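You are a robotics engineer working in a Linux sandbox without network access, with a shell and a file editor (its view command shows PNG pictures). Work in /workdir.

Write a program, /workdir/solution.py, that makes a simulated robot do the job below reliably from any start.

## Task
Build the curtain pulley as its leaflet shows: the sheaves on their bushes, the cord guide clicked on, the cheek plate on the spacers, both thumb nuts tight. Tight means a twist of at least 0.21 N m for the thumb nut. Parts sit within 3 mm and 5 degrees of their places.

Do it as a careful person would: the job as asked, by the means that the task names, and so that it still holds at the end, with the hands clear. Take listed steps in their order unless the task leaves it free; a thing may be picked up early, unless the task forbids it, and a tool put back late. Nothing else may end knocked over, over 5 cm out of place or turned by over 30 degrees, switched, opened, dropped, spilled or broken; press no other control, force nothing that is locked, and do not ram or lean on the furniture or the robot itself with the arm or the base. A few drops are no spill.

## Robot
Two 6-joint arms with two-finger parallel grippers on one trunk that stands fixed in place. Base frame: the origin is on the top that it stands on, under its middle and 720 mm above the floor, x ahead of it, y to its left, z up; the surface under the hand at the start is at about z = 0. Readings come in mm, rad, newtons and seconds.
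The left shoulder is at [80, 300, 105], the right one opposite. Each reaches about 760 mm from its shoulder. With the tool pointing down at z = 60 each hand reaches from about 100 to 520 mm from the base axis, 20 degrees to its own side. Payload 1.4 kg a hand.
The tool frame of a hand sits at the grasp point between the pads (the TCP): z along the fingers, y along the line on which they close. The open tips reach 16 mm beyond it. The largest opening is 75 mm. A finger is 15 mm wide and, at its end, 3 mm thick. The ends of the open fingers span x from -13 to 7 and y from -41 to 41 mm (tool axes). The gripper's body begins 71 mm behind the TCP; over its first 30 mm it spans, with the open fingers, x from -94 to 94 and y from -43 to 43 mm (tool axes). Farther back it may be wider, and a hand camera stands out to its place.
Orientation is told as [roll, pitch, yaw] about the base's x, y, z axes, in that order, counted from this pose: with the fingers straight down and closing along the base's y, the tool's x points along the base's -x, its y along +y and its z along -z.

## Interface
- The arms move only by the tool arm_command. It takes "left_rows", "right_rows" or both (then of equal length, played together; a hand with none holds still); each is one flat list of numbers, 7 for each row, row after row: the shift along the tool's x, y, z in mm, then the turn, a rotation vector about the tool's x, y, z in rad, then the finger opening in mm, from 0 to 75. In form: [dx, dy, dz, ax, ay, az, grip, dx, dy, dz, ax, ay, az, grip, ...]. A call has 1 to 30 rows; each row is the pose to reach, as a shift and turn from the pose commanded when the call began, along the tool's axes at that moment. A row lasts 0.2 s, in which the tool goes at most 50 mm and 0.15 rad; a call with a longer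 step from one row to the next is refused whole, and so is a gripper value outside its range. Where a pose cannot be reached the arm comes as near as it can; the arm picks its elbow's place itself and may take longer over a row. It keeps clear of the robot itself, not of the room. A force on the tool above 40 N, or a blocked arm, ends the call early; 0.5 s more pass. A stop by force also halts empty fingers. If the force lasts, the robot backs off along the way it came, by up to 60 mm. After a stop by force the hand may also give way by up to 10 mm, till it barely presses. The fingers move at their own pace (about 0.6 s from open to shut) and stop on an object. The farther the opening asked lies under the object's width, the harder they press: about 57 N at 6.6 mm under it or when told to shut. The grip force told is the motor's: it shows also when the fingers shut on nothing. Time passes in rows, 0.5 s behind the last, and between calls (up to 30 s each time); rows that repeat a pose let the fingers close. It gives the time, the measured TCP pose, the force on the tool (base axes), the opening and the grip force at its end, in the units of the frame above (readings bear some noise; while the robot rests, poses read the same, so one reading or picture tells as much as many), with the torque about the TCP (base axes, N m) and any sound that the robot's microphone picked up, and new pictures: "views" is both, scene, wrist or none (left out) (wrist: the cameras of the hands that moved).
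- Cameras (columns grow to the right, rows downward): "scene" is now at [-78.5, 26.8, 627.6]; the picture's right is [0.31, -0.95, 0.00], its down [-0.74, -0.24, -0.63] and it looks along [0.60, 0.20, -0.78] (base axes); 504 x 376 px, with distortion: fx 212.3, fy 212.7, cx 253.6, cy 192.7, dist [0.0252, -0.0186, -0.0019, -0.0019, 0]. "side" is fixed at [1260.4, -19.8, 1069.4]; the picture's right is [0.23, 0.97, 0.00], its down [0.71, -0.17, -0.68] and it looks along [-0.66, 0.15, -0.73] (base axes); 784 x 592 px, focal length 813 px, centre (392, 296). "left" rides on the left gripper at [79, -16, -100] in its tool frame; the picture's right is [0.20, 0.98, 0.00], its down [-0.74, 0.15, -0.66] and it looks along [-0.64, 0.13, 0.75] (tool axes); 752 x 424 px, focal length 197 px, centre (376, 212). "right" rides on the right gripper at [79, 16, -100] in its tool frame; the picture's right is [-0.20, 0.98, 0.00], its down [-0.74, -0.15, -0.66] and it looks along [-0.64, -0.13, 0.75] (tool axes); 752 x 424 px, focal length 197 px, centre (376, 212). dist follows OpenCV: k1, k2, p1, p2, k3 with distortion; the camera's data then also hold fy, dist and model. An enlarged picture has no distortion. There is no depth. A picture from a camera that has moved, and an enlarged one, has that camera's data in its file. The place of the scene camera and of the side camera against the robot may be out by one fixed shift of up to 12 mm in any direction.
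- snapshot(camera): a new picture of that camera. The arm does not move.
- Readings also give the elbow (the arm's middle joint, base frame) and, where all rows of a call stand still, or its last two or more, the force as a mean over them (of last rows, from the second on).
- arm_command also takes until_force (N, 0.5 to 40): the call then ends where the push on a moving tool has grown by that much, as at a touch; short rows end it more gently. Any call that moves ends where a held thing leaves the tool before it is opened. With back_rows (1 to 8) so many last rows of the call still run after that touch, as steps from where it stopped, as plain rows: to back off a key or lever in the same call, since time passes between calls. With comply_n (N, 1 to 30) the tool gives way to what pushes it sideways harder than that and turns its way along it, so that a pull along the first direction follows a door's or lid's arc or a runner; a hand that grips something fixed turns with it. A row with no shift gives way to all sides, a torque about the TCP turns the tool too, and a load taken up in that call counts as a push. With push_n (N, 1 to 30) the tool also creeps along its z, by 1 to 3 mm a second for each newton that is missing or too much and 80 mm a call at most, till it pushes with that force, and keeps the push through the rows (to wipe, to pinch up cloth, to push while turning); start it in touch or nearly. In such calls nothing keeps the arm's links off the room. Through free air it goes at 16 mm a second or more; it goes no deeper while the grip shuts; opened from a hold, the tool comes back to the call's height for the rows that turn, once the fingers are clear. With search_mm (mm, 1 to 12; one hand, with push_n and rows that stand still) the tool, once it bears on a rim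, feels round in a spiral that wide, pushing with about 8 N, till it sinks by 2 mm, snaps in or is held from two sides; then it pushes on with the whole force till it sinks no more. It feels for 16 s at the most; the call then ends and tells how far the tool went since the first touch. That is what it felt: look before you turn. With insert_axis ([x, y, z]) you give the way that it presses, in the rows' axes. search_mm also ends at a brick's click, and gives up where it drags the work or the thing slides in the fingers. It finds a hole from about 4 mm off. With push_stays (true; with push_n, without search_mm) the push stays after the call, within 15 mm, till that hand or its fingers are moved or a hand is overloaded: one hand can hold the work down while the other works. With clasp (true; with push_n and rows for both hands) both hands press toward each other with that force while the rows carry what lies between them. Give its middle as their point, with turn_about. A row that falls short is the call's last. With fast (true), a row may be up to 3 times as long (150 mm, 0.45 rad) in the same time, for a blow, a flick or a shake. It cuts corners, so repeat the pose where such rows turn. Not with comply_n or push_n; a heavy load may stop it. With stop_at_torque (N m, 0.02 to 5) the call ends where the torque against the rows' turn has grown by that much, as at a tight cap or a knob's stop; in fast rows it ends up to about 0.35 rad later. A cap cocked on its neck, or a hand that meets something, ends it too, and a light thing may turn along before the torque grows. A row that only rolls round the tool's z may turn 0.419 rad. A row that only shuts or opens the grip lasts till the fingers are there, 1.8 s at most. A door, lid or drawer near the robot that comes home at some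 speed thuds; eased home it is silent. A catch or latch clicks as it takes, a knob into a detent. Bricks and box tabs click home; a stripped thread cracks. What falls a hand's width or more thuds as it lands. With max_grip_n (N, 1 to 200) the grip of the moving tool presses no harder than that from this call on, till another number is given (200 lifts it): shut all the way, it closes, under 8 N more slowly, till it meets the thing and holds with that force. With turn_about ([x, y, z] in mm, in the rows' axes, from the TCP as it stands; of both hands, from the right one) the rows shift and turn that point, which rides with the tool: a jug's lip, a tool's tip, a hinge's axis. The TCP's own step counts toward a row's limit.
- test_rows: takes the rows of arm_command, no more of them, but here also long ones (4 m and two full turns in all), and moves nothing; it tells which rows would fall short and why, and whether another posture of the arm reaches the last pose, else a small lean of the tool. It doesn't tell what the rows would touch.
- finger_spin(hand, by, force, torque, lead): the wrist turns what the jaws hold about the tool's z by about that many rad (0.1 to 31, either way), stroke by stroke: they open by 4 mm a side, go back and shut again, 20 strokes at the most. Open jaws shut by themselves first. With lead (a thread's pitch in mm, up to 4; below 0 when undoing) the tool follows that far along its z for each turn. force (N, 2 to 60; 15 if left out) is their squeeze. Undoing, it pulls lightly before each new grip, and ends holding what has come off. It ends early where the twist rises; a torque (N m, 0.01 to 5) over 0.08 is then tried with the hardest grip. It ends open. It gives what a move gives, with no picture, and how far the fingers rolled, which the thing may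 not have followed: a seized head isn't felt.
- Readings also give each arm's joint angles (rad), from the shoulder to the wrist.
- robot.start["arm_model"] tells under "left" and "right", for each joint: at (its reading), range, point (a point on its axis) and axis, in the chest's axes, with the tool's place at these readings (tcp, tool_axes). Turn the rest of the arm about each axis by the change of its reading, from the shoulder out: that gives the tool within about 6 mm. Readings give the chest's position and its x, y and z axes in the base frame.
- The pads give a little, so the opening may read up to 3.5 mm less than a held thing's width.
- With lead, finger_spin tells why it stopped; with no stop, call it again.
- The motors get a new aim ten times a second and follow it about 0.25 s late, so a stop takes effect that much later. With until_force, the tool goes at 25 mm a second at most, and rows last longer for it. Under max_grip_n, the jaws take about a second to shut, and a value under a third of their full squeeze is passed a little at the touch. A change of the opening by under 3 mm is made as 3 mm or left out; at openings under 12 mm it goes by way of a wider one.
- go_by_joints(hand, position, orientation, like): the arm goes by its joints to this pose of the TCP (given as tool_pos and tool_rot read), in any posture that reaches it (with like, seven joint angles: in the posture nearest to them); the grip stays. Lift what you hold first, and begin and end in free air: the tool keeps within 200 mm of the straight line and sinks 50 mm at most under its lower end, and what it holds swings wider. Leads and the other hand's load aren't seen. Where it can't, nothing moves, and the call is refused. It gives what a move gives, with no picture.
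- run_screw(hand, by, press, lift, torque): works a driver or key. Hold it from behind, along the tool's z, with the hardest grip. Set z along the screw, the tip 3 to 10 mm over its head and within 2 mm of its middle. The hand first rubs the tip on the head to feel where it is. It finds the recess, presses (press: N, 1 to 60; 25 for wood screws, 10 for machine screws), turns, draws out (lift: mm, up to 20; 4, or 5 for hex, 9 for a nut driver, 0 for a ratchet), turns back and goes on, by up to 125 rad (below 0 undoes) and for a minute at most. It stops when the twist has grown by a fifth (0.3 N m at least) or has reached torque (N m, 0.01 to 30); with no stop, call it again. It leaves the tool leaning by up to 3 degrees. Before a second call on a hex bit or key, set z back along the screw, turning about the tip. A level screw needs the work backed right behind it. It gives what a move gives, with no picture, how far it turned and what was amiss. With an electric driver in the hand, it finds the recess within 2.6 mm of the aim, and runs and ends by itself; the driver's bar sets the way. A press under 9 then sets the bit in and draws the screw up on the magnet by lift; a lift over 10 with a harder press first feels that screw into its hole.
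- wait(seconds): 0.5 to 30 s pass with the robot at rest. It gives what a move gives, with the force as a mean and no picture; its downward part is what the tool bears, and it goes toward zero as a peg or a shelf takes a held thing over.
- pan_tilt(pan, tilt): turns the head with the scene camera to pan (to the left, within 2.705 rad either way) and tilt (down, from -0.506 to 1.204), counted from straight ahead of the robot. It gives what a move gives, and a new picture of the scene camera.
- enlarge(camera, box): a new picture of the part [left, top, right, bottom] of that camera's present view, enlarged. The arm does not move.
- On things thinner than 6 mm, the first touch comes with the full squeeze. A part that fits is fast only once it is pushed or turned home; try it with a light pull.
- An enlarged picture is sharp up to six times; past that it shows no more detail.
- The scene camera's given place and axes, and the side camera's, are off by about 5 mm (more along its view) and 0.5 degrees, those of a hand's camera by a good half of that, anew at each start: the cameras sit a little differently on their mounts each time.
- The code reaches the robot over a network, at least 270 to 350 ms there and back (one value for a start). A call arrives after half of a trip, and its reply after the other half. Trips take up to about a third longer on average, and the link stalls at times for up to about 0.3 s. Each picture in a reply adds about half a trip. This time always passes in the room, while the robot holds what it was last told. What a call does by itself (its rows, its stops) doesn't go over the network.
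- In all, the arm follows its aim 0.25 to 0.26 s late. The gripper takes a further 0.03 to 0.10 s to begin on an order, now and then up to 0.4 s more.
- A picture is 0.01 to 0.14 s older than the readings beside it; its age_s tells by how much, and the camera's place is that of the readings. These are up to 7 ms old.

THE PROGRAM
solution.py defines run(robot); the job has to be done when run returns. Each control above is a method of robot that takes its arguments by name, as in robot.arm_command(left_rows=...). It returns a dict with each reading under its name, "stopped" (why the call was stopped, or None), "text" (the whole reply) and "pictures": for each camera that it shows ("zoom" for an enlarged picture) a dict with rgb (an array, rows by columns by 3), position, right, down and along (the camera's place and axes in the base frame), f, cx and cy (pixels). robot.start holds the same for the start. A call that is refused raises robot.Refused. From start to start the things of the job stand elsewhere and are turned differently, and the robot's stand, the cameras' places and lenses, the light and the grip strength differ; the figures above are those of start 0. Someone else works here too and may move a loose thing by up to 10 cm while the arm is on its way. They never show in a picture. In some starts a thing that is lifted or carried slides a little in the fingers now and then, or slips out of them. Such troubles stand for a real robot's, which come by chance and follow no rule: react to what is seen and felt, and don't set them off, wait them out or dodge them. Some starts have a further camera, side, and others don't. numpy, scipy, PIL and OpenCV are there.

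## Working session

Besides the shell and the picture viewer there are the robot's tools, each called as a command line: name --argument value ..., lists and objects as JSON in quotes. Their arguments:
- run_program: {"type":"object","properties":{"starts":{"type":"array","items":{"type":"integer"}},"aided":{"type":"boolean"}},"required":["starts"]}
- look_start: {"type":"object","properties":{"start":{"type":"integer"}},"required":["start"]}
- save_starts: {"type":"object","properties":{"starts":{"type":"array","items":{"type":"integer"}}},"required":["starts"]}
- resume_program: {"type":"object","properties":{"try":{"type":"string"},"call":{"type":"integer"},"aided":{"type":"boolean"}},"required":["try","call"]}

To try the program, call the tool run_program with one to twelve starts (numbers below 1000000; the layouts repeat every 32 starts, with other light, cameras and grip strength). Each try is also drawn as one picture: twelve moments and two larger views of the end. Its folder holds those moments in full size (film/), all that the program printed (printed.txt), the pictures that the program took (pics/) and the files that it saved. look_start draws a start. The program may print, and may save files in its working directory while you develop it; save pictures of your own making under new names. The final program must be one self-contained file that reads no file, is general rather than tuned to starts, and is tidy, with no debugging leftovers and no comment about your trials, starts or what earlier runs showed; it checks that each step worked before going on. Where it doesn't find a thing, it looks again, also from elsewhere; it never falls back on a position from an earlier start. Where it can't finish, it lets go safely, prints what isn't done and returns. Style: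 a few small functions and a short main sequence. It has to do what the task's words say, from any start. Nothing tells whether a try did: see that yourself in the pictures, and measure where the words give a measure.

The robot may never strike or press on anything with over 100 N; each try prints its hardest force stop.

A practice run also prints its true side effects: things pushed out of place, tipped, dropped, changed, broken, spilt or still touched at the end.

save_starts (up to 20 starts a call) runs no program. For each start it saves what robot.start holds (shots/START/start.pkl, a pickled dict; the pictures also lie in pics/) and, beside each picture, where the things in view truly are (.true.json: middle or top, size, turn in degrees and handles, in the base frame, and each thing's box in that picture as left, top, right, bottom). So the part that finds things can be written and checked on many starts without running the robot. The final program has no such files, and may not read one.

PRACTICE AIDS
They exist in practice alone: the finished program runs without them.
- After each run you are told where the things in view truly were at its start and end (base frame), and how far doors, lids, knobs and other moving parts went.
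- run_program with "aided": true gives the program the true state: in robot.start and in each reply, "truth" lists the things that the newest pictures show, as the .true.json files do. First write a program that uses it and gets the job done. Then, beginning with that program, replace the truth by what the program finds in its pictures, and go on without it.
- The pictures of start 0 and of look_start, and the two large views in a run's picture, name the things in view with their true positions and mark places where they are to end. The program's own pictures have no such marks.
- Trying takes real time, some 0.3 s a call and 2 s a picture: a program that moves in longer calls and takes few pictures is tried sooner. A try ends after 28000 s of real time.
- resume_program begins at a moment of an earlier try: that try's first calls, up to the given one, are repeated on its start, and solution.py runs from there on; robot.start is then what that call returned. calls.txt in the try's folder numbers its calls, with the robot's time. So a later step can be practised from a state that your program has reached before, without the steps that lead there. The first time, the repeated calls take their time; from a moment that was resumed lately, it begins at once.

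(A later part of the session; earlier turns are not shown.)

```bash
cd /workdir && cat src/h_work.py src/w_main.py
```

```text
PARKED = np.array([1.9, 0.15, 0.8, 1.45, 0, 0])
TOP = np.array([(x, y, 10) for x in range(-20, 861, 20) for y in range(-640, 641, 20) if np.hypot(x - 60, abs(y) - 300) < 780])


class Bench:
    """The arms and all that is known of the things round them."""

    def __init__(self, robot):
        self.robot, self.arms = robot, [Arm(robot, name) for name in ("right", "left")]
        self.frame, self.fixtures, self.loose, self.seated, self.misses = None, {MAST: np.eye(4)}, [], [], []

    def parts(self, *without):
        return ([(thing.kind.shape, thing.T) for thing in self.loose if thing not in without]
                + [(seat.kind.shape, self.frame @ pose(seat.place)) for seat in self.seated])

    def obstacles(self, *without):
        return list(self.fixtures.items()) + [(FRAME, self.frame)] * (self.frame is not None) + self.parts(*without)

    def missing(self):
        """The kind of each part that is still needed and not known to lie anywhere."""
        kinds = [seat.kind for seat in STEPS if seat not in self.seated]
        for thing in self.loose:
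            if thing.kind in kinds:
                kinds.remove(thing.kind)
        return kinds

    def go(self, arm, q, *without):
        stopped = arm.follow(route(arm, q, self.obstacles(*without)))
        if stopped:
            raise Failure(f"the {arm.name} arm was stopped: {stopped}")

    def park(self, *arms):
        for arm in arms:
            goal = PARKED * (arm.side, 1, 1, 1, 1, 1)
            if np.abs(arm.angles() - goal).max() > 0.15:
                self.go(arm, goal)

    def travel(self, arm, T, *without):
        self.park(*[other for other in self.arms if other is not arm])
        self.go(arm, arm.solve(T), *without)


def scene_view(bench, pan, places, times):
    lens = View(bench.robot.pan_tilt(pan=pan, tilt=1.0)["pictures"]["scene"])
    return panorama(bench.robot, "scene", lens, places, times)


def rise(bench):
    """Find the leaflet, and lift both hands away from it and over its height."""
    for pan in (0, -0.4, 0.4):
        leaflet = find_leaflet(scene_view(bench, pan, TOP[:1], 1), [link for arm in bench.arms for link in arm.body()])
        if leaflet is not None:
            break
    else:
        raise Failure("the leaflet is not to be seen")
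    bench.fixtures[LEAFLET] = leaflet
    for arm in bench.arms:
        path = [arm.angles()]
        while len(path) < 15 and clearance(arm, path[-1], bench.obstacles(), OPEN) < 35:
            steps = [path[-1] + 0.03 * np.r_[unit(np.array(way)), 0, 0, 0] for way in itertools.product((-1, 0, 1), repeat=3)]
            path.append(max(steps, key=lambda q: clearance(arm, q, bench.obstacles(), OPEN)))
        arm.follow(path)
        bench.go(arm, np.r_[path[-1][0], PARKED[1:]])
    bench.fixtures[BEHIND] = leaflet


def take_in(bench, view, others, farthest=np.inf):
    """Add the missing parts that a view shows to the loose ones, the clearest first."""
    masks, others = colour_masks(view), others + [(shape, T) for shape, T in bench.obstacles() if shape is not REST]
    found = [fit for kind in {kind.name: kind for kind in bench.missing()}.values()
             for fit in find_parts(view, masks, kind, bench.frame, others)
             if norm(fit[0].middle - view.camera[:3, 3]) < farthest]
    for thing, _ in sorted(found, key=lambda fit: -fit[1]):
        apart = all(shape.distance(apply(inv(T), [thing.middle]))[0] > 4 for shape, T in bench.parts())
        if apart and thing.kind in bench.missing() and sum(norm(thing.middle - miss) < 8 for miss in bench.misses) < 2:
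            bench.loose.append(thing)
            if thing.stance[2, 3] == BATTENS:
                bench.fixtures[REST] = levelled(thing.stance)


def place_leaflet(bench, view, others):
    """Find the leaflet anew in a wide view, and measure its pose in a close one."""
    T = find_leaflet(scene_view(bench, 0, TOP[:1], 1), others)
    T, _ = refine([view], LEAFLET, bench.fixtures[LEAFLET] if T is None else T, UPRIGHT, others, 20)
    bench.fixtures[LEAFLET] = bench.fixtures[BEHIND] = levelled(T)


def survey(bench):
    """Find the frame and the loose parts with the scene camera. Returns which places of the top it showed."""
    built = functools.reduce(lambda shape, seat: shape.joined(seat.kind.shape, seat.place), bench.seated, FRAME)
    for pan in (0, 0.4, -0.4):
        view = scene_view(bench, pan, TOP, 5)
        frame = find_frame(view, built, bench.frame)
        if frame is not None:
            break
    else:
        raise Failure("the frame is not to be seen")
    view.camera = shifted(view.camera, -EZ * frame[2, 3])
    if bench.frame is not None and norm(frame[:2, 3] - bench.frame[:2, 3]) > 10:
        for arm in bench.arms:
            arm.errors, arm.doubt = np.zeros(18), DOUBT
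    bench.frame, bodies = levelled(frame), [link for arm in bench.arms for link in arm.body()]
    place_leaflet(bench, view, bodies)
    known, bench.loose = bench.loose, []
    hiding = bodies + [(shape, T) for shape, T in bench.obstacles() if shape is not REST]
    take_in(bench, view, bodies)
    for thing in known:
        if thing.kind in bench.missing() and not shows(view, np.array([thing.middle]), hiding)[0]:
            bench.loose.append(thing)
    return shows(view, TOP, hiding)


def lookouts(bench, arm, count):
    """Poses of a hand, high over the top and in free air, each with its joint angles and its camera's view."""
    found, obstacles = [], bench.obstacles()
    for _ in range(count):
        q = RANDOM.uniform((-1.3, -0.4, 0.9, 0.3, -0.5, -2), (1.3, 1.3, 2.2, 1.45, 0.5, 2))
        T, lens = arm.chain(q)[-1], copy.copy(arm.lens)
        lens.camera = T @ arm.mount
        if 120 < T[2, 3] < 300 and T[2, 2] < -0.6 and clearance(arm, q, obstacles, OPEN) > 35:
            found.append((q, T, lens))
    return found


def explore(bench, shown):
    """Look for missing parts with the hands' cameras, first near a missed one and out of the scene camera's sight."""
    wanted = np.where(shown, 0.1, 1.0) * np.exp(-(norm(TOP - bench.frame[:3, 3]) / 480) ** 6)
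    for place in bench.misses[-1:]:
        wanted *= 1 + 20 * (norm(TOP - place) < 130)
    for shape, T in bench.obstacles():
        wanted *= shape.distance(apply(inv(T), TOP)) > 5
    options = []
    for arm in bench.arms:
        for _, T, lens in lookouts(bench, arm, 600):
            near = shows(lens, TOP, [(hand_shape(OPEN), T)] + bench.obstacles()) & (norm(TOP - lens.camera[:3, 3]) < 430)
            options.append((arm, T, near))
    for _ in range(10):
        if not bench.missing():
            break
        arm, T, near = max(options, key=lambda option: wanted @ option[2])
        arm.grip(OPEN)
        bench.travel(arm, T)
        arm.lens.camera = arm.tool() @ arm.mount
        take_in(bench, panorama(bench.robot, arm.name, arm.lens, TOP[near], 2.5), [arm.hand()], 500)
        wanted[near] *= 0.05


def frame_viewpoints(bench, arm, count):
    """Tool poses, far apart and in a short round, from which the hand's camera sees most of the frame."""
    options = [(q, T) for q, T, lens in lookouts(bench, arm, 12000)
               if np.all(np.abs(lens.project(bench.frame[:3, 3]) - lens.centre + (0, 45)) < (70, 45))
               and norm(lens.camera[:3, 3] - bench.frame[:3, 3]) < 380]
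    if len(options) < count:
        raise Failure(f"the {arm.name} hand finds no place to look at the frame from")
    chosen = [min(options, key=lambda option: norm(option[1][:3, 3] - bench.frame[:3, 3]))]
    while len(chosen) < count:
        chosen.append(max(options, key=lambda option: min(norm((option[0] - q) * (2, 1, 1, 1, 1, 0.5)) for q, _ in chosen)))
    return [T for _, T in chosen[:1] + sorted(chosen[1:], key=lambda option: option[0][5])]


def fit_errors(arm, sightings):
    """The arm's errors that best explain where the tool truly was at some joint angles."""
    spread = np.repeat([0.04, 0.04, 12, 0.015, 0.7, 0.004], 3)

    def misfit(x):
        gaps = [inv(T) @ arm.chain(q, x * spread)[-1] for q, T in sightings]
        return np.concatenate([np.r_[D[:3, 3] / 0.5, turn_of(D) / 0.002] for D in gaps] + [x])

    return least_squares(misfit, arm.errors / spread, loss="soft_l1", f_scale=2).x * spread


def tune(bench, arm):
    """Learn where the camera sits from a look at the fingers, and the arm's errors from looks at the frame."""
    arm.grip(OPEN)
    looks, mounts, sightings = [], [], []
    for T in frame_viewpoints(bench, arm, 6):
        bench.travel(arm, T)
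        shape, tool = arm.hand()
        if len(mounts) < 2:
            view = arm.look(apply(tool, (0, 0, -5)), 58)
            seen, score = best_fit(view, shape, [tool], 12, [5, 5, 5, 0.003, 0.003, 0.003], level=False)
            mounts.append((score, inv(seen) @ view.camera))
            arm.mount = max(mounts, key=lambda mount: mount[0])[1]
        looks.append((arm.angles(), arm.look(bench.frame[:3, 3], 135)))
        sightings = []
        for q, view in looks:
            tool = arm.chain(q)[-1]
            view.camera = tool @ arm.mount
            others = [(shape, tool)] + bench.parts()
            F, score = refine([view], FRAME, bench.frame, LOOSE, others, 6)
            if score < 0.8:
                guesses = [bench.frame @ pose(axes=turn(v)) for v in RANDOM.normal(0, 0.04, (40, 3))]
                F, score = best_fit(view, FRAME, guesses, 70, LOOSE, others, level=False, reach=8, keep=6)
            if score > 0.75:
                sightings.append((q, bench.frame @ inv(F) @ tool))
        arm.errors = fit_errors(arm, sightings)
    if sum(norm(arm.chain(q)[-1][:3, 3] - T[:3, 3]) < 3 for q, T in sightings) < 4:
        arm.errors = np.zeros(18)
        raise Failure(f"the {arm.name} hand's camera did not make out the frame")
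    arm.doubt = 0


def withdraw(bench):
    """Lift the hands out from among the things, the empty ones open, and park the arms."""
    for arm in bench.arms:
        if arm.load and arm.grip(0) < 10:
            arm.load = None
        if arm.tool()[2, 3] < 95:
            if not arm.load:
                arm.grip(max(arm.gap, arm.value("finger_gap") + 10))
            arm.move(backed(arm.tool(), HOVER), pace=0.4)
    bench.park(*bench.arms)


def take_stock(bench):
    """Find out afresh where everything is, and be ready with both hands empty."""
    if LEAFLET not in bench.fixtures:
        rise(bench)
    withdraw(bench)
    shown = survey(bench)
    for arm in bench.arms:
        if arm.load:
            put_aside(bench, arm)
    for arm in bench.arms:
        if arm.doubt:
            tune(bench, arm)
    return shown


def do_step(bench, seat):
    """Seat one part. After any trouble, take stock and go on from how things then are."""
    for arm in bench.arms:
        arm.heard = ""
    for attempt in range(7):
        try:
            there = False
            if attempt or bench.frame is None:
                shown = take_stock(bench)
                there = attempt and seat.kind in bench.missing() and settle(bench, come_over(bench, seat, 10).arm, seat)
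                if not there:
                    explore(bench, shown)
            if not (there or settle(bench, put_on(bench, seat), seat)):
                raise Failure(f"the {seat.kind.name} is not seen on its pins")
            if seat.kind is NUT:
                tighten(bench, seat)
            return bench.seated.append(seat)
        except Failure as trouble:
            print(f"Trouble: {trouble}.")
            for arm in bench.arms:
                arm.troubles.append(arm.angles())
    raise Failure(f"the {seat.kind.name} could not be fitted")


def run(robot):
    bench = Bench(robot)
    try:
        for seat in STEPS:
            do_step(bench, seat)
        print("The pulley is built.")
    except (Failure, robot.Refused) as trouble:
        print(f"Stopped: {trouble}. Not done: {', '.join(seat.kind.name for seat in STEPS if seat not in bench.seated)}.")
    with contextlib.suppress(Failure, robot.Refused):
        for arm in bench.arms:
            if arm.load and arm.grip(0) > 10:
                put_aside(bench, arm)
        if bench.frame is not None:
            withdraw(bench)
```

```bash
cd /workdir && cat src/i_hands.py
```

```text
def look_at(arm, kind, T, margin):
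    return arm.look(middle_of(kind, T), kind.size[0] * 0.4 + margin + 6)


def close_on(arm, kind, rest, T):
    """Grip a part that is seen at T."""
    if not -6 < arm.grip(0) - rest.width < 12:
        raise Failure(f"the {kind.name} is not in the hand")
    held = inv(arm.tool()) @ T
    arm.load = (kind, shifted(held, -EY * middle_of(kind, held)[1]))


def see_thing(bench, arm, thing, guess):
    """Measure the pose of a loose thing from close by. None if it is not as expected, but is seen round about."""
    kind, middle = thing.kind, middle_of(thing.kind, guess)
    spread = [4, 4, 4, 0.008, 0.008, 0.1 if kind.period or not thing.upright else 0.001]
    angles = (0,) if thing.upright or is_bar(kind) else (0, 0.2, -0.2, 0.4, -0.4)
    guesses = [G for a in angles for G in spun(kind, yawed(a, middle) @ shifted(guess, -middle))]
    view, others = look_at(arm, kind, guess, 14), [arm.hand()] + bench.obstacles(thing)
    T, _ = best_fit(view, kind.shape, guesses, 14, spread, others, level=False)
    T, score = polish(view, kind.shape, [T], spread, others)
    if score > 0.62:
        return T
    bench.loose.remove(thing)
    bench.misses.append(thing.middle)
    take_in(bench, arm.look(middle, 120), [arm.hand()], 300)
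    if kind in bench.missing():
        raise Failure(f"the {kind.name} is not where it was")
    return None


def vantage(bench, arm, thing, T):
    """The pose T, or one beside it, if the leaflet stands between the hand's camera and a thing."""
    lens, leaflet = copy.copy(arm.lens), [(LEAFLET, bench.fixtures[LEAFLET])]
    for step in (0, 25, -25, 50, -50, 75, -75):
        U = backed(shifted(T, unit(T[:3, 1] * (1, 1, 0)) * step), abs(step) / 3)
        lens.camera, q = U @ arm.mount, arm.solve(U)
        roomy = not step or (in_range(q) and clearance(arm, q, bench.obstacles(), arm.gap) > 5)
        if roomy and shows(lens, np.array([thing.middle]), leaflet)[0]:
            return U
    return T


def pick(bench, carry):
    """Look at a thing from close by, grip it and lift it. False if it lies too differently for that carry."""
    thing, arm, kind, guess = carry.thing, carry.arm, carry.thing.kind, carry.start @ carry.hold
    arm.grip(thing.rest.width + 18)
    bench.travel(arm, vantage(bench, arm, thing, backed(carry.start, HOVER)))
    T = see_thing(bench, arm, thing, guess)
    if T is None:
        return False
    target = T @ yawed(0 if is_bar(kind) else heading(inv(T) @ guess)) @ inv(carry.hold)
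    if norm(turn_of(inv(carry.start) @ target)) > 0.2:
        bench.loose[bench.loose.index(thing)] = Thing(kind, thing.rest, T, thing.stance[2, 3])
        return False
    if norm(arm.tool()[:3, 3] - backed(target, HOVER)[:3, 3]) > 20:
        arm.move(backed(target, HOVER))
    for height, within in ((22, 1.5), (8, None), (0, 1.0)):
        arm.move(backed(target, height), within)
    close_on(arm, kind, thing.rest, T)
    bench.loose.remove(thing)
    arm.move(backed(target, HOVER), 8)
    return True


def see_load(bench, arm):
    """Measure how the part sits in the hand. Returns the view."""
    (kind, hold), (fingers, tool) = arm.load, arm.hand()
    view, others = look_at(arm, kind, tool @ hold, 12), [(fingers, tool)] + bench.obstacles()
    spread = [3, 0.7, 3, 0.01, 0.05, 0.01] if kind is not NUT else [3, 0.7, 3, 0.03, 0.05, 0.05]
    T, _ = refine([view], kind.shape, tool @ hold, spread, others, 2.5, tool[:3, :3])
    T, score = polish(view, kind.shape, [tool @ hold, T], spread, others, tool[:3, :3])
    if score < 0.72:
        guesses = [G for a in np.arange(-0.6, 0.61, 0.1) for G in spun(kind, tool @ pose(axes=turn(EY * a)) @ hold)]
        slid, _ = best_fit(view, kind.shape, guesses, 12, spread, others, False, keep=5, axes=tool[:3, :3])
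        slid, other = polish(view, kind.shape, [slid], spread, others, tool[:3, :3])
        T, score = (slid, other) if other > score + 0.05 else (T, score)
    if score < 0.55 or arm.value("finger_gap") < 10:
        raise Failure(f"the {kind.name} is not seen in the hand")
    arm.load = (kind, inv(tool) @ T)
    return view


def see_seat(bench, arm, seat, views, others):
    """Measure the pose of a seat from where the hand is."""
    views, others = [arm.look(apply(bench.frame, seat.place), 90)] + views, [arm.hand()] + bench.parts() + others
    spread = [4, 4, 4, 0.02, 0.02, 0.02]
    frame, score = refine(views, FRAME, bench.frame, spread, others, 3)
    if score < 0.7:
        guesses = [bench.frame @ yawed(a) for a in np.linspace(-0.2, 0.2, 15)]
        frame, _ = best_fit(views[0], FRAME, guesses, 25, LOOSE, others, False, 4, 5)
        frame, score = refine(views, FRAME, frame, spread, others, 2)
    if score < 0.6:
        raise Failure("the frame is not where it was")
    if norm(frame[:2, 3] - bench.frame[:2, 3]) > 6 or abs(heading(inv(bench.frame) @ frame)) > 0.04:
        bench.frame = levelled(frame)
    return frame @ pose(seat.place)


def sight(bench, arm, seat):
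    """The pose that the held part is to have in its seat, and how far above that it is."""
    view = see_load(bench, arm)
    held = arm.tool() @ arm.load[1]
    place = see_seat(bench, arm, seat, [view], [(seat.kind.shape, held)])
    local = inv(place) @ held
    angle = np.round(heading(local) / np.pi) * np.pi if is_bar(seat.kind) else heading(local)
    return place @ yawed(angle), local[2, 3]


def swayed(arm, goal, height, side=0.0, tilt=0.0, lane=0.0):
    """The tool's pose that holds the part over its goal: shifted and tilted toward one finger, and shifted across that."""
    toward = unit(arm.tool()[:3, 1] * (1, 1, 0))
    across = np.cross(EZ, toward)
    return pose(apply(goal, EZ * height) + toward * side + across * lane, turn(across * tilt) @ goal[:3, :3]) @ inv(arm.load[1])


def line_up(bench, arm, seat, rim):
    """Bring the held part just over its pins. Returns the pose that it is to have in its seat."""
    goal, height = sight(bench, arm, seat)
    for above in (10, 3, 3)[bool(height < rim + 12):]:
        arm.move(swayed(arm, goal, rim + above), 1.0)
        goal, height = sight(bench, arm, seat)
        if above == 3 and norm((inv(goal) @ arm.tool() @ arm.load[1])[:2, 3]) < 1:
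            break
    return goal


def enter(bench, arm, seat):
    """Start the held part on its pins: straight, or else tilted and slid to and fro over them till its bore catches."""
    rim = seat.entry - seat.place[2]
    sweep = [(3, 1), (0, 1), (-3, 1), (-6, 1), (-4, 0), (-3, -1), (0, -1), (3, -1), (6, -1), (4, 0)]
    for lanes in ((0, 2, -2), (1, -1, 3, -3), (0, -2, 2)):
        goal = line_up(bench, arm, seat, rim)
        for lane in (None,) * (seat.kind.shape is not SHEAVE) + lanes:
            if lane is None:
                arm.push(*[swayed(arm, goal, rim + z) for z in (2, -2, -5)], force=(0, 0, 2), pace=0.05)
            else:
                path = [swayed(arm, goal, rim - 1, side, 0.13 * tilt, lane) for side, tilt in sweep]
                arm.push(swayed(arm, goal, rim + 2, 3, 0.13, lane), *path, swayed(arm, goal, rim - 3),
                         force=[0] + [3] * (len(path) + 1), pace=0.4)
            goal, height = sight(bench, arm, seat)
            if height < rim - 3:
                return goal, height
        arm.push(swayed(arm, goal, rim + 6))
    raise Failure(f"the {seat.kind.name} did not go on")


def has_clicked(bench):
    return any(sound in arm.heard for arm in bench.arms for sound in ("snap", "click"))


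def is_down(bench, seat, height, slack):
    """Whether a part at a height over its seat is as far down as pushing gets it. The guide has to have clicked."""
    return height < slack + THREAD * (seat.kind is NUT) and (has_clicked(bench) or seat.kind is not GUIDE)


def turn_over(bench, arm):
    """Lift the guide off its pegs and lay it on its side, so that it is next stood on its other face."""
    arm.push(arm.tool(), pace=0.2)
    arm.move(shifted(arm.tool(), EZ * 45), pace=0.2)
    arm.load = (GUIDE, arm.load[1] @ pose(EZ * GUIDE.size[2], turn(EX * np.pi)))
    put_aside(bench, arm, GUIDE.rests[1:])


def work_down(bench, arm, seat, goal, height):
    """Slide the held part down its pins; where it sticks, rock it under a growing push. Returns whether it stays on.

    The guide looks the same either way up but clicks only one way: if the hardest push brings no click, it is taken off.
    """
    depth, hold, forces = THREAD * (seat.kind is NUT), arm.load[1], [0, 2, 5, 8, 11, 14, 17, 21, 25, 29, 33]
    rocking = [(0, 0)] + [(0, 1), (-1, 1), (-1, 0), (0, -1), (1, -1), (1, 0)] * 2 + [(0, 0)]
    try:
        while forces:
            before, share = height, np.clip((height - depth) / 5, 0, 1)
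            if forces[0]:
                arm.push(*[swayed(arm, goal, height - 3, 6 * share * side, 0.11 * share * tilt) for side, tilt in rocking],
                         force=forces[0], pace=0.5)
            if not forces[0] or (share == 1 and seat.kind.shape is not SHEAVE):
                arm.push(arm.tool(), swayed(arm, goal, depth - 3), pace=0.12, until_force=6)
            goal, height = sight(bench, arm, seat)
            if is_down(bench, seat, height, 1.0) or norm(turn_of(inv(hold) @ arm.load[1])[:2]) > 0.1:
                break
            if height > before - 2 or not forces[0]:
                forces.pop(0)
    except Failure:
        let_go(arm)
        raise
    if seat.kind is GUIDE and len(forces) < 3 and height < 3 and not has_clicked(bench):
        turn_over(bench, arm)
        return False
    let_go(arm)
    return True


def let_go(arm):
    """Stop pushing, open the fingers and draw back."""
    arm.push(arm.tool(), pace=0.2)
    arm.grip(arm.value("finger_gap") + 10)
    arm.load = None
    tool = arm.tool()
    arm.push(tool @ pose((0, 0, -18)), backed(tool, HOVER), pace=0.3)


def see_seated(bench, arm, seat):
    """The pose of a seat, and that of the part on its pins or None, as seen from the open hand."""
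    kind, T = seat.kind, bench.frame @ pose(seat.place)
    view = look_at(arm, kind, T, 20)
    place = see_seat(bench, arm, seat, [], [(kind.shape, T)])
    heights = np.arange(0, seat.entry - seat.place[2] + 1, 3)
    others = [arm.hand(), (FRAME, place @ inv(pose(seat.place)))] + bench.parts()
    spread = [1, 1, 3, 0.03, 0.03, 0.1 if kind is NUT else 0.005]
    fits = [best_fit(view, kind.shape, spun(kind, place @ pose(EZ * z)), 2.5, spread, others, False, 1.5, 1) for z in heights]
    T, _ = max(fits, key=lambda fit: fit[1] - norm((inv(place) @ fit[0])[:2, 3]) / 25)
    T, score = polish(view, kind.shape, [T], spread, others)
    return place, T if score > 0.6 and norm((inv(place) @ T)[:2, 3]) < 3 else None


def come_over(bench, seat, height):
    """Bring an open hand over a part that is at a height on its pins. Returns the carry by which it would hold it."""
    rest = seat.kind.rests[0]
    carry = plan_seating(bench, Thing(seat.kind, rest, bench.frame @ pose(seat.place), seat.place[2] + height), seat)
    if carry.arm is None:
        raise Failure(f"there is no room to take the {seat.kind.name} on its pins")
    carry.arm.grip(rest.width + 14)
    bench.travel(carry.arm, backed(carry.start, HOVER + 10))
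    return carry


def settle(bench, arm, seat):
    """See that a part is down on its pins; if it is not, take it again and work it down. False if it is not there."""
    place, T = see_seated(bench, arm, seat)
    for _ in range(4):
        if T is None:
            return False
        local = inv(place) @ T
        if is_down(bench, seat, local[2, 3], 1.8) and local[2, 2] > np.cos(0.07):
            return True
        carry = come_over(bench, seat, local[2, 3])
        arm = carry.arm
        place, T = see_seated(bench, arm, seat)
        if T is not None:
            level = pose(T[:3, 3], (carry.start @ carry.hold)[:3, :3])
            T = T @ yawed(0 if is_bar(seat.kind) else heading(inv(T) @ level))
            for height, within in ((22, 1.5), (0, 1.0)):
                arm.move(backed(level @ inv(carry.hold), height), within, pace=0.4)
            close_on(arm, seat.kind, seat.kind.rests[0], T)
            if not work_down(bench, arm, seat, *sight(bench, arm, seat)):
                return False
            place, T = see_seated(bench, arm, seat)
    raise Failure(f"the {seat.kind.name} does not go down")


def set_down(bench, arm, end, rest):
    """Set the held part down on the top, where the tool at end holds it, to lie in a rest."""
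    kind, hold = arm.load
    bench.travel(arm, backed(end, HOVER))
    with contextlib.suppress(Failure):
        see_load(bench, arm)
    low = shifted(end, -EZ * apply(end @ arm.load[1], kind.shape.points)[:, 2].min())
    for height in (8, 0):
        arm.move(backed(low, height), 1.5, pace=0.3)
    if arm.tool()[2, 3] > low[2, 3] + 8:
        raise Failure(f"the {kind.name} does not get down to the top")
    let_go(arm)
    bench.loose.append(Thing(kind, rest, end @ hold))


def put_aside(bench, arm, rests=None):
    """Set the held part down wherever there is room, in the first of some rests that the hand can give it."""
    (kind, hold), near = arm.load, np.array([300, 150 * arm.side, 0])
    for rest in rests or kind.rests:
        spots = free_spots(bench, Thing(kind, rest, pose(near)), near)
        ends = [best_pose(arm, landings(kind, rest, spot, rests is not None) @ inv(hold), bench.obstacles(), rest.width + 10,
                          lambda T: backed(T, HOVER), arm.load) for spot in spots]
        _, end = cheapest((cost + k / 2, T) for k, (cost, T) in enumerate(ends))
        if end is not None:
            return set_down(bench, arm, end, rest)
    raise Failure(f"there is no room to put the {kind.name} down")


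def fetch(bench, seat):
    """Pick up a part for a seat. Where it lies badly, set it down elsewhere first. Returns the carry to the seat."""
    for _ in range(8):
        things = [thing for thing in bench.loose if thing.kind is seat.kind]
        if not things:
            raise Failure(f"no {seat.kind.name} is to be found")
        carry, rest = plan_fetch(bench, things, seat)
        if pick(bench, carry):
            if rest is None:
                return carry
            set_down(bench, carry.arm, carry.end, rest)
    raise Failure(f"the {seat.kind.name} never lies well enough to be brought to its seat")


def put_on(bench, seat):
    """Fetch a part and put it on its pins. Returns the arm that did it."""
    for _ in range(3):
        carry = fetch(bench, seat)
        bench.travel(carry.arm, shifted(carry.end, EZ * (max(seat.entry + 14, 64) - seat.place[2])))
        if work_down(bench, carry.arm, seat, *enter(bench, carry.arm, seat)):
            return carry.arm
    raise Failure(f"the {seat.kind.name} does not click on")


def plan_strokes(bench, seat):
    """The arm, the hold and the headings of the longest clockwise stroke that turns a nut on its stud."""
    place, obstacles, options = bench.frame @ pose(seat.place), bench.obstacles(), []
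    angles = np.arange(2 * np.pi, -2 * np.pi, -0.13)
    for (cost, hold), arm in itertools.product(holds(Thing(NUT, NUT.rests[0], place, seat.place[2]), False)[:11], bench.arms):
        free = [best_pose(arm, [place @ yawed(a) @ inv(hold)], obstacles, 42, lambda T: backed(T, HOVER))[0] < 12 for a in angles]
        for ok, run in itertools.groupby(zip(free, angles), lambda pair: pair[0]):
            stroke = [a for _, a in run][1:-1]
            if ok and len(stroke) > 4:
                options.append((cost + 100 / min(len(stroke), 25), arm, hold, stroke[max(len(stroke) - 25, 0) // 2:][:25]))
    if not options:
        raise Failure("no hand can turn the thumb nut")
    return cheapest(options)[1:]


def twist(arm, path, stride):
    """Turn the held nut along a path, by strides while it runs freely. Returns how far along it got, and the torque."""
    done, torque = 0, 0.0
    while done < len(path) - 1 and torque < TIGHT:
        ahead = path[done + 1:done + 1 + (stride if torque < 0.16 else 1)]
        arm.push(*ahead, force=3, pace=1)
        done, axis = done + len(ahead), arm.tool()[:3, 2]
        torque = arm.value("ft_torque") @ axis / axis[2]
    return done, torque


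def tighten(bench, seat):
    """Screw a nut down, stroke by stroke, until it is tight."""
    arm, hold, angles = plan_strokes(bench, seat)
    advance = (angles[0] - angles[-1]) / (2 * np.pi) * PITCH
    arm.grip(42)
    bench.travel(arm, backed(bench.frame @ yawed(angles[0], seat.place + EZ * THREAD) @ inv(hold), HOVER))
    for _ in range(int(THREAD / advance) + 8):
        place, T = see_seated(bench, arm, seat)
        if T is None:
            raise Failure("the thumb nut is not seen on its stud")
        height = (inv(place) @ T)[2, 3]
        path = [place @ yawed(a, EZ * max(height - 1, 0)) @ inv(hold) for a in angles]
        arm.move(path[0], 1.5, pace=0.5)
        arm.grip(0)
        done, torque = twist(arm, path, len(path) if height - advance > 1.7 else 2)
        arm.push(arm.tool(), pace=0.5)
        arm.grip(42)
        if torque >= TIGHT and height - advance < 2.5:
            return arm.move(backed(arm.tool(), HOVER), pace=0.5)
        arm.push(*[shifted(T, EZ * 2) for T in path[done::-1]], pace=1)
    raise Failure("the thumb nut does not come tight")
```

```bash
cd /workdir && cat dev/env.py dev/t_plan.py dev/mk.sh dev/ed.py; cat src/x_main2.py; ls runs/051_start53 | head -80; tail -40 runs/051_start53/printed.txt
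```

```text
import pickle, sys, glob, json, os
for _f in sorted(glob.glob('/workdir/src/[a-w]_*.py')): exec(compile(open(_f).read(),_f,'exec'))
np.set_printoptions(precision=3,suppress=True,linewidth=160)
def readT(s,h): return pose(s[h+'_tool_pos'],Rotation.from_euler('xyz',s[h+'_tool_rot']).as_matrix()@DOWN)
from sheet import sheet
def draw(v,items,others=(),k=1,crop=None):
    im=cv2.resize(v.rgb[:,:,::-1].copy(),None,fx=k,fy=k,interpolation=cv2.INTER_CUBIC); allp=[]
    for sh,T in items:
        _,px,_=v.outline(sh,T,others); allp.append(px)
        for u in px: cv2.circle(im,(int(round(((u[0]+.5)*k-.5)*4)),int(round(((u[1]+.5)*k-.5)*4))),2,(0,255,0),-1,cv2.LINE_8,2)
    if crop:
        p=np.vstack(allp)*k
        if len(p):
            c=((p.min(0)+p.max(0))/2).astype(int); h=int(max(p.max(0)-p.min(0))/2*crop)+5
            im=cv2.copyMakeBorder(im,h,h,h,h,0)[c[1]:c[1]+2*h,c[0]:c[0]+2*h]
    return im
TRUE = {'bronze bush':BUSH,'red sheave wheel':RED,'white sheave wheel':WHITE,'spacer sleeve':SPACER,'cord guide':GUIDE,'cheek plate':PLATE,'thumb nut':NUT}
_s=open('/workdir/src/x_log.py').read(); exec(_s[_s.index('def true_bench'):_s.index('import io, base64')])
class Fake:
    def __init__(s,i):
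        from load import start
        s.start=start(i)
def bench_of(i):
    from load import truth
    b=Bench(Fake(i)); true_bench(b,truth(i)); return b
def load_ck(f):
    g=globals(); cwd=os.getcwd(); g['CLOCK']=[0]
    if 'restore' not in g: exec(_s[_s.index('import io, base64'):_s.index('def tell')],g)
    class R: pass
    return restore(R(),open(f).read())
def pic(f):
    j=json.load(open(f.replace('.png','.json'))); j={k:np.array(v) if isinstance(v,list) else v for k,v in j.items()}
    return dict(j,rgb=cv2.imread(f)[:,:,::-1].copy())
from env import *
import time
def ready(i):
    b=bench_of(i)
    if b.frame is None: b=load_ck(sorted(glob.glob('/workdir/runs/033_start58/ck_*'))[0]); b.seated=[]
    b.fixtures[BEHIND]=b.fixtures[LEAFLET]
    for a in b.arms: a.doubt=0
    return b
def chain(b,seat,only=None):
    out=''
    for k in range(7):
        things=[t for t in b.loose if t.kind is seat.kind and (only is None or t is only)]
        if not things: return 'none'
        try: direct,rest=plan_fetch(b,things,seat)
        except Failure: out+='XXX'; direct=NO_CARRY; break
        by=1-clearance(direct.arm,direct.arm.solve(direct.start),b.obstacles(direct.thing),min(direct.thing.rest.width+18,75))
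        tag='%s%.0f%s%s'%(direct.arm.name[0],direct.cost,'L%.0f'%np.degrees(np.arcsin(direct.start[2,1])) if abs(direct.start[2,1])>.1 else '','by%.0f/t%.0f'%(by,np.degrees(np.arccos(-direct.start[2,2]))) if by>1 else '')
        if rest is None: out+=tag; break
        new=Thing(seat.kind,rest,direct.end@direct.hold); only=only and new
        out+='<%s>'%tag; b.loose=[new if t is direct.thing else t for t in b.loose]
    b.loose.remove(direct.thing or things[0]); return out
if __name__=='__main__':
  for i in map(int,sys.argv[1:]):
    b=ready(i); t0=time.time(); out=[]
    for seat in STEPS:
        out.append(chain(b,seat))
        if seat.kind is NUT:
            a,h,an=plan_strokes(b,seat); out.append('[%s%d/%.0f]'%(a.name[0],len(an),np.degrees(np.arccos(-h[2,2]))))
        b.seated.append(seat)
    print(i,' '.join(out),'t%.0f'%(time.time()-t0),flush=True)
#!/bin/bash
# dev/mk.sh MAIN [CHECKPOINT_FILES] : all modules + logging + a dev main ; dev/mk.sh : the final program
cd /workdir; M=$(ls src/[a-w]_*.py)
if [ -n "$1" ]; then cat $M src/x_log.py src/$1.py > solution.py; shift; echo "CK=[]" >> solution.py; for f in "$@"; do echo "CK.append('$(cat $f)')" >> solution.py; done; else cat $M > solution.py; fi
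python3 -m py_compile solution.py && wc -l solution.py; rm -rf __pycache__
def sub(f,a,b,n=1):
    s=open(f).read(); assert s.count(a)>=1,(f,a); assert n!=1 or s.count(a)==1,(f,a,s.count(a)); open(f,'w').write(s.replace(a,b))
def cut(f,a,b,new):
    s=open(f).read(); i=s.index(a); j=s.index(b,i) if b else len(s); open(f,'w').write(s[:i]+new+s[j:])
A,B,C,D,E,F,G,H,I,W,X,M=['/workdir/src/'+n+'.py' for n in 'a_base b_kin c_vision d_things e_find f_arm g_plan h_work i_hands w_main x_log x_main2'.split()]
LIMIT=99
for n in ('find_frame','find_leaflet','find_parts','place_leaflet'): quiet(n)
for n in ('tune','pick','enter','work_down','tighten','set_down','explore','survey','put_aside','come_over','turn_over'): traced(n)
_take_in,_do_step,_run,_tune,_twist,_pick=take_in,do_step,run,tune,twist,pick
def take_in(bench,view,others,*a):
    _take_in(bench,view,others,*a); SHOT[0]+=1; im=view.rgb[:,:,::-1].copy()
    pickle.dump((cv2.imencode('.png',view.rgb)[1],view.f,view.centre,view.camera),open('view%03d.pkl'%SHOT[0],'wb'))
    for sh,T in bench.obstacles():
        for u in view.outline(sh,T)[1]: cv2.circle(im,(int(u[0]),int(u[1])),1,(0,255,0),-1)
    cv2.imwrite('f%03d_survey.jpg'%SHOT[0],im)
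    say('found',[(t.kind.name.split()[-1][:3],[r is t.rest for r in t.kind.rests].index(True),*map(int,t.middle)) for t in bench.loose],'frame',bench.frame[:2,3],'MISSING',[k.name for k in bench.missing()])
def tune(bench,arm): _tune(bench,arm); say('errors',arm.errors*np.repeat([100,100,1,100,1,100],3), vec(inv(arm.told_mount)@arm.mount))
def twist(*a):
    r=_twist(*a); say('  twisted',r[0],'%.2f'%r[1]); return r
def pick(bench,c): say('plan %s %.0f t%.0f'%(c.arm.name[0],c.cost,np.degrees(np.arccos(-c.start[2,2])))); return _pick(bench,c)
def do_step(bench,seat):
    if seat in bench.seated: return
    if len(bench.seated)>=LIMIT: raise Failure("limit")
    if bench.frame is not None: checkpoint(bench,seat.kind.name)
    _do_step(bench,seat)
def run(robot):
    global Bench
    robot=Counted(robot)
    if CK:
        def far(ck):
            b=restore(robot,ck); s=robot.start
            if 'clock' in s: return min(abs(a.reply['clock']-s['clock']) for a in b.arms)
            return min(norm((a.reading()@a.told_mount)[:3,3]-s['pictures']['zoom']['position']) for a in b.arms)
        say('restored',[round(far(c),1) for c in CK]); b=restore(robot,min(CK,key=far)); Bench=lambda r:b
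    try: _run(robot)
    except Exception: print(traceback.format_exc()[-1500:])
    say('END',robot.n)
calls.txt
ck_139_bush.txt
ck_214_redsheave.txt
ck_297_whitesheave.txt
ck_355_spacer.txt
ck_389_spacer.txt
ck_453_cordguide.txt
ck_718_cheekplate.txt
ck_757_thumbnut.txt
ck_929_thumbnut.txt
f001_survey.jpg
f002_hand_75.jpg
f003_frame_33.jpg
f004_frame_85.jpg
f005_hand_80.jpg
f006_frame_85.jpg
f007_frame_78.jpg
f008_frame_80.jpg
f009_frame_85.jpg
f010_frame_78.jpg
f011_frame_79.jpg
f012_frame_90.jpg
f013_frame_85.jpg
f014_frame_78.jpg
f015_frame_80.jpg
f016_frame_90.jpg
f017_frame_86.jpg
f018_frame_85.jpg
f019_frame_78.jpg
f020_frame_79.jpg
f021_frame_90.jpg
f022_frame_87.jpg
f023_frame_89.jpg
f024_frame_85.jpg
f025_frame_78.jpg
f026_frame_79.jpg
f027_frame_90.jpg
f028_frame_86.jpg
f029_frame_89.jpg
f030_frame_93.jpg
f031_hand_72.jpg
f032_frame_44.jpg
f033_frame_81.jpg
f034_hand_78.jpg
f035_frame_81.jpg
f036_frame_70.jpg
f037_frame_84.jpg
f038_frame_81.jpg
f039_frame_84.jpg
f040_frame_83.jpg
f041_frame_81.jpg
f042_frame_84.jpg
f043_frame_83.jpg
f044_frame_84.jpg
f045_frame_81.jpg
f046_frame_84.jpg
f047_frame_84.jpg
f048_frame_84.jpg
f049_frame_86.jpg
f050_frame_81.jpg
f051_frame_84.jpg
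f052_frame_84.jpg
f053_frame_84.jpg
f054_frame_85.jpg
f055_frame_86.jpg
f056_bush_86.jpg
f057_survey.jpg
f058_bush_83.jpg
f059_bush_74.jpg
f060_frame_88.jpg
f061_bush_71.jpg
f062_bush_72.jpg
f063_frame_87.jpg
f064_bush_73.jpg
f065_frame_88.jpg
f066_bush_71.jpg
f067_bush_71.jpg
f068_frame_84.jpg
f069_bush_73.jpg
f070_frame_82.jpg
Trouble: the left arm was stopped: stopped in row 4 (left hand): the held thing left the tool; the commanded pose is now the measured one.
Trouble: the left arm was stopped: stopped in row 5 (left hand): the held thing left the tool; the commanded pose is now the measured one.
Trouble: the cord guide is not where it was.
Trouble: no free way for the arm.
Trouble: no free way for the arm.
Trouble: no free way for the arm.
Trouble: no free way for the arm.
Trouble: no free way for the arm.
Trouble: no free way for the arm.
Trouble: no free way for the arm.
Stopped: the thumb nut could not be fitted. Not done: thumb nut.
```

```bash
cd /workdir && tail -40 runs/051_start53/trace.txt | cut -c1-260; cat src/x_log.py | head -140
```

```text
1584.5 pick  
1598.2 !! Trouble: no free way for the arm.
1598.2 survey 
1619.7 found [('nut', 0, 26, -83, 9)] frame [306.4   84.22] MISSING []
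1619.7 explore  
1619.7 plan r 6 t10
1619.7 pick  
1632.3 !! Trouble: no free way for the arm.
1632.3 survey 
1654.1 found [('nut', 0, 26, -83, 9)] frame [306.4   84.22] MISSING []
1654.1 explore  
1654.1 plan r 6 t10
1654.1 pick  
1667.0 !! Trouble: no free way for the arm.
1667.0 survey 
1688.8 found [('nut', 0, 26, -83, 9)] frame [306.4   84.22] MISSING []
1688.8 explore  
1688.8 plan r 6 t10
1688.8 pick  
1701.7 !! Trouble: no free way for the arm.
1701.7 survey 
1723.7 found [('nut', 0, 26, -83, 9)] frame [306.41  84.21] MISSING []
1723.7 explore  
1723.7 plan r 6 t10
1723.7 pick  
1736.7 !! Trouble: no free way for the arm.
1736.7 survey 
1758.5 found [('nut', 0, 26, -83, 9)] frame [306.42  84.22] MISSING []
1758.5 explore  
1758.5 plan r 6 t10
1758.5 pick  
1771.9 !! Trouble: no free way for the arm.
1771.9 survey 
1793.6 found [('nut', 0, 26, -83, 9)] frame [306.4   84.21] MISSING []
1793.6 explore  
1793.6 plan r 6 t10
1793.6 pick  
1806.8 !! Trouble: no free way for the arm.
1806.8 !! Stopped: the thumb nut could not be fitted. Not done: thumb nut.
1806.8 END 1093


# ---- development only ----
import pickle, time, os, sys, traceback
np.set_printoptions(precision=2, suppress=True, linewidth=220)
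LOG, FITS, SHOT = [], [], [0]
NAMES = {id(k.shape): k.name for k in (BUSH, RED, SPACER, GUIDE, PLATE, NUT)}; NAMES[id(FRAME)] = 'frame'; NAMES[id(LEAFLET)] = 'leaflet'
TRUE = {'bronze bush':BUSH,'red sheave wheel':RED,'white sheave wheel':WHITE,'spacer sleeve':SPACER,'cord guide':GUIDE,'cheek plate':PLATE,'thumb nut':NUT}
CLOCK = [0]
_print = print
def print(*a): _print(*a, flush=True); say('!!', *a)
TRACE = open('trace.txt', 'w')
def say(*a): _print('%6.1f' % CLOCK[0], *a, flush=True, file=TRACE)
def vec(D): return np.r_[D[:3, 3], np.degrees(turn_of(D))]
def shot(view, shape, T, others, score, tag):
    im = view.rgb[:, :, ::-1].copy(); _, px, _ = view.outline(shape, T, others)
    if im.shape[1] < 376: k = 2; im = cv2.resize(im, None, fx=2, fy=2, interpolation=cv2.INTER_CUBIC)
    else: k = 1
    for u in (px + .5) * k - .5: cv2.circle(im, (int(round(u[0] * 4)), int(round(u[1] * 4))), 2, (0, 255, 0), -1, cv2.LINE_8, 2)
    SHOT[0] += 1; cv2.imwrite('f%03d_%s_%02.0f.jpg' % (SHOT[0], tag.replace(' ', ''), score * 100), im, [1, 88]); return SHOT[0]
DEPTH = [0]
def logged(name):
    f = globals()[name]
    def g(views, shape, T, *a, **k):
        DEPTH[0] += 1
        try: r = f(views, shape, T, *a, **k)
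        finally: DEPTH[0] -= 1
        if DEPTH[0] == 0:
            V = views if isinstance(views, list) else [views]; T0 = T[0] if isinstance(T, list) else T
            others = k.get('others', a[1] if name == 'refine' and len(a) > 1 else a[2] if name == 'best_fit' and len(a) > 2 else ())
            if name == 'polish': others = a[1]
            tag = NAMES.get(id(shape), 'hand')
            if name != 'polish' and tag not in ('hand', 'frame'): return r
            n = [shot(v, shape, r[0], others, r[1], tag) for v in V[:1]]
            say('   fit', tag, n, '%.2f' % r[1], vec(inv(T0) @ r[0]))
        return r
    globals()[name] = g
logged('refine'); logged('best_fit'); logged('polish')
def quiet(name):
    f = globals()[name]
    def g(*a, **k):
        DEPTH[0] += 1
        try: return f(*a, **k)
        finally: DEPTH[0] -= 1
    globals()[name] = g
def traced(name):
    f = globals()[name]
    def g(*a, **k):
        say(name, *[x.name if isinstance(x, (Arm, Kind)) else x.kind.name if isinstance(x, Thing) else (x.kind.name, x.place) if isinstance(x, Seat) else round(x, 2) if isinstance(x, (int, float)) else '' for x in a]); t = time.process_time()
        r = f(*a, **k)
        if isinstance(r, (float, bool, np.bool_)) or time.process_time() - t > 8: say(' ', name, '->', r if isinstance(r, (float, bool, np.bool_)) else '', 'cpu %.0f' % (time.process_time() - t))
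        return r
    globals()[name] = g
_move, _follow, _grip = Arm.move, Arm.follow, Arm.grip
def move(self, T, within=None, **k):
    r = _move(self, T, within, **k); D = self.tool()
    say('   move', T[:3, 3].round(1), 'off', (D[:3, 3] - T[:3, 3]).round(1), np.degrees(turn_of(D[:3, :3] @ T[:3, :3].T)).round(1), 'F', self.value('contact_force'), 'gap', self.value('finger_gap')); return r
def follow(self, *a, **k):
    r = _follow(self, *a, **k); CLOCK[0] = self.reply['clock']
    if r: say('   STOPPED', r[:70])
    LOG.append((self.side, joints(self.side, self.aim), self.angles(), self.value('contact_force'), self.value('ft_torque')))
    if 'push_n' in k: say('   PUSH', self.tool()[:3, 3], self.value('contact_force'), self.reply['text'].split('clock')[0][:400])
    for line in self.reply['text'].split('\n'):
        if any(w in line for w in ('sound', 'heard', 'short')): say('   TEXT', line[:200])
    return r
def grip(self, gap):
    r = _grip(self, gap)
    if gap < 1: say('   grip', r, self.value('gripper_force'))
    return r
_push = Arm.push
def push(self, *P, **k):
    r = _push(self, *P, **k); D = self.tool(); T = P[-1]
    say('   push', T[:3, 3].round(1), 'off', (D[:3, 3] - T[:3, 3]).round(1), np.degrees(turn_of(D[:3, :3] @ T[:3, :3].T)).round(1), 'F', np.max(k.get('force', 0)), self.value('contact_force'), 'T', self.value('ft_torque')); return r
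Arm.move, Arm.follow, Arm.grip, Arm.push = move, follow, grip, push
def true_bench(bench, truth):
    bench.loose = []
    for t in truth:
        T = yawed(np.radians(t['yaw']), np.array(t['centre']) * (1, 1, 0))
        if t['name'] in TRUE:
            k = TRUE[t['name']]; bench.loose.append(Thing(k, k.rests[int(t['tilt'] > 45)], T @ k.rests[int(t['tilt'] > 45)].T, t['foot_top_z'][0]))
        elif t['name'] == 'pulley frame': bench.frame = T @ pose((0, 1, 0))
        elif t['name'] == 'batten rest': bench.fixtures[REST] = T
        elif 'curtain' in t['name']: bench.fixtures[LEAFLET] = T @ pose((0, -96.5, 0))
import io, base64, zlib
class Counted:
    def __init__(s, robot, n=0): s._r, s.n, s.start, s.Refused = robot, n, robot.start, robot.Refused
    def __getattr__(s, name):
        f = getattr(s._r, name)
        def g(*a, **k):
            r = f(*a, **k); s.n += 1
            if 'clock' in r: CLOCK[0] = r['clock']
            return r
        return g
STATIC = dict(FRAME=FRAME, LEAFLET=LEAFLET, REST=REST, MAST=MAST, BEHIND=BEHIND, **{k.name: k for k in TRUE.values()}, **{'s' + k.name: k.shape for k in TRUE.values()}, **{'seat%d' % i: s for i, s in enumerate(STEPS)}, **{'r%d' % i + k.name: r for k in TRUE.values() for i, r in enumerate(k.rests)})
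class Pk(pickle.Pickler):
    def persistent_id(s, o):
        if isinstance(o, Counted): return 'robot'
        if isinstance(o, View): return None
        for n, v in STATIC.items():
            if v is o: return n
def state_of(o): return {k: v for k, v in o.__dict__.items()}
def checkpoint(bench, tag):
    arms = [dict(a.__dict__, heard='', lens=dict(f=a.lens.f, centre=a.lens.centre, size=a.lens.size), reply={k: v for k, v in a.reply.items() if k not in ('pictures', 'truth', 'arm_model')}) for a in bench.arms]
    d = dict({k: v for k, v in bench.__dict__.items() if k not in ('arms', 'loose')}, arms=arms, loose=[t.__dict__ for t in bench.loose], n=bench.robot.n)
    b = io.BytesIO(); Pk(b).dump(d); open('ck_%03d_%s.txt' % (bench.robot.n, tag.replace(' ', '')), 'wb').write(base64.b64encode(zlib.compress(b.getvalue())))
    say('CHECKPOINT', bench.robot.n, tag)
def restore(robot, text):
    class Un(pickle.Unpickler):
        def persistent_load(s, n): return robot if n == 'robot' else STATIC[n]
    def make(c, d): o = c.__new__(c); o.__dict__.update(d); return o
    d = Un(io.BytesIO(zlib.decompress(base64.b64decode(text)))).load(); robot.n = d.pop('n')
    d['arms'] = [make(Arm, dict(a, lens=make(View, a['lens']))) for a in d['arms']]; d['loose'] = [Thing(t['kind'], t['rest'], t['stance'] @ t['rest'].T, t['stance'][2, 3]) for t in d['loose']]
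    for a in d['arms']: a.aim = a.reading(); a.__dict__.setdefault('troubles', [])
    return make(Bench, d)
def tell(arm, *names):
    t = arm.robot.snapshot(camera=arm.name).get('truth', [])
    for x in t:
        if any(n in x['name'] for n in names): say('   TRUTH', x['name'], x['centre'], 'yaw', x['yaw'], 'tilt', x['tilt'], x['foot_top_z'], {k: v for k, v in x.items() if k not in ('name', 'centre', 'yaw', 'tilt', 'foot_top_z', 'box', 'size')})
def outside(robot, place, radius, tag, camera='side'):
    if camera not in robot.start['pictures'] and camera != 'scene': camera = 'scene'
    v = View(robot.snapshot(camera=camera)['pictures'][camera]); c = v.project(np.array(place, float)); h = max(radius * v.f / norm(place - v.camera[:3, 3]), v.size[1] / 12)
    p = robot.enlarge(camera=camera, box=[int(a) for a in (c[0] - h * 1.33, c[1] - h, c[0] + h * 1.33, c[1] + h)])['pictures']['zoom']
    SHOT[0] += 1; cv2.imwrite('f%03d_out_%s.jpg' % (SHOT[0], tag), p['rgb'][:, :, ::-1])

_sight, _see_seated = sight, see_seated
def sight(bench, arm, seat):
    G, h = _sight(bench, arm, seat); D = inv(G) @ arm.tool() @ arm.load[1]
    say('  sight', D[:3, 3].round(1), 'tilt', np.degrees(turn_of(D)).round(1)); return G, h
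def see_seated(bench, arm, seat):
    P, T = _see_seated(bench, arm, seat)
    if T is None: say('  seated NONE'); return P, T
    D = inv(P) @ T; say('  seated', D[:3, 3].round(1), 'tilt', np.degrees(D[:2, 2]).round(1)); return P, T
```

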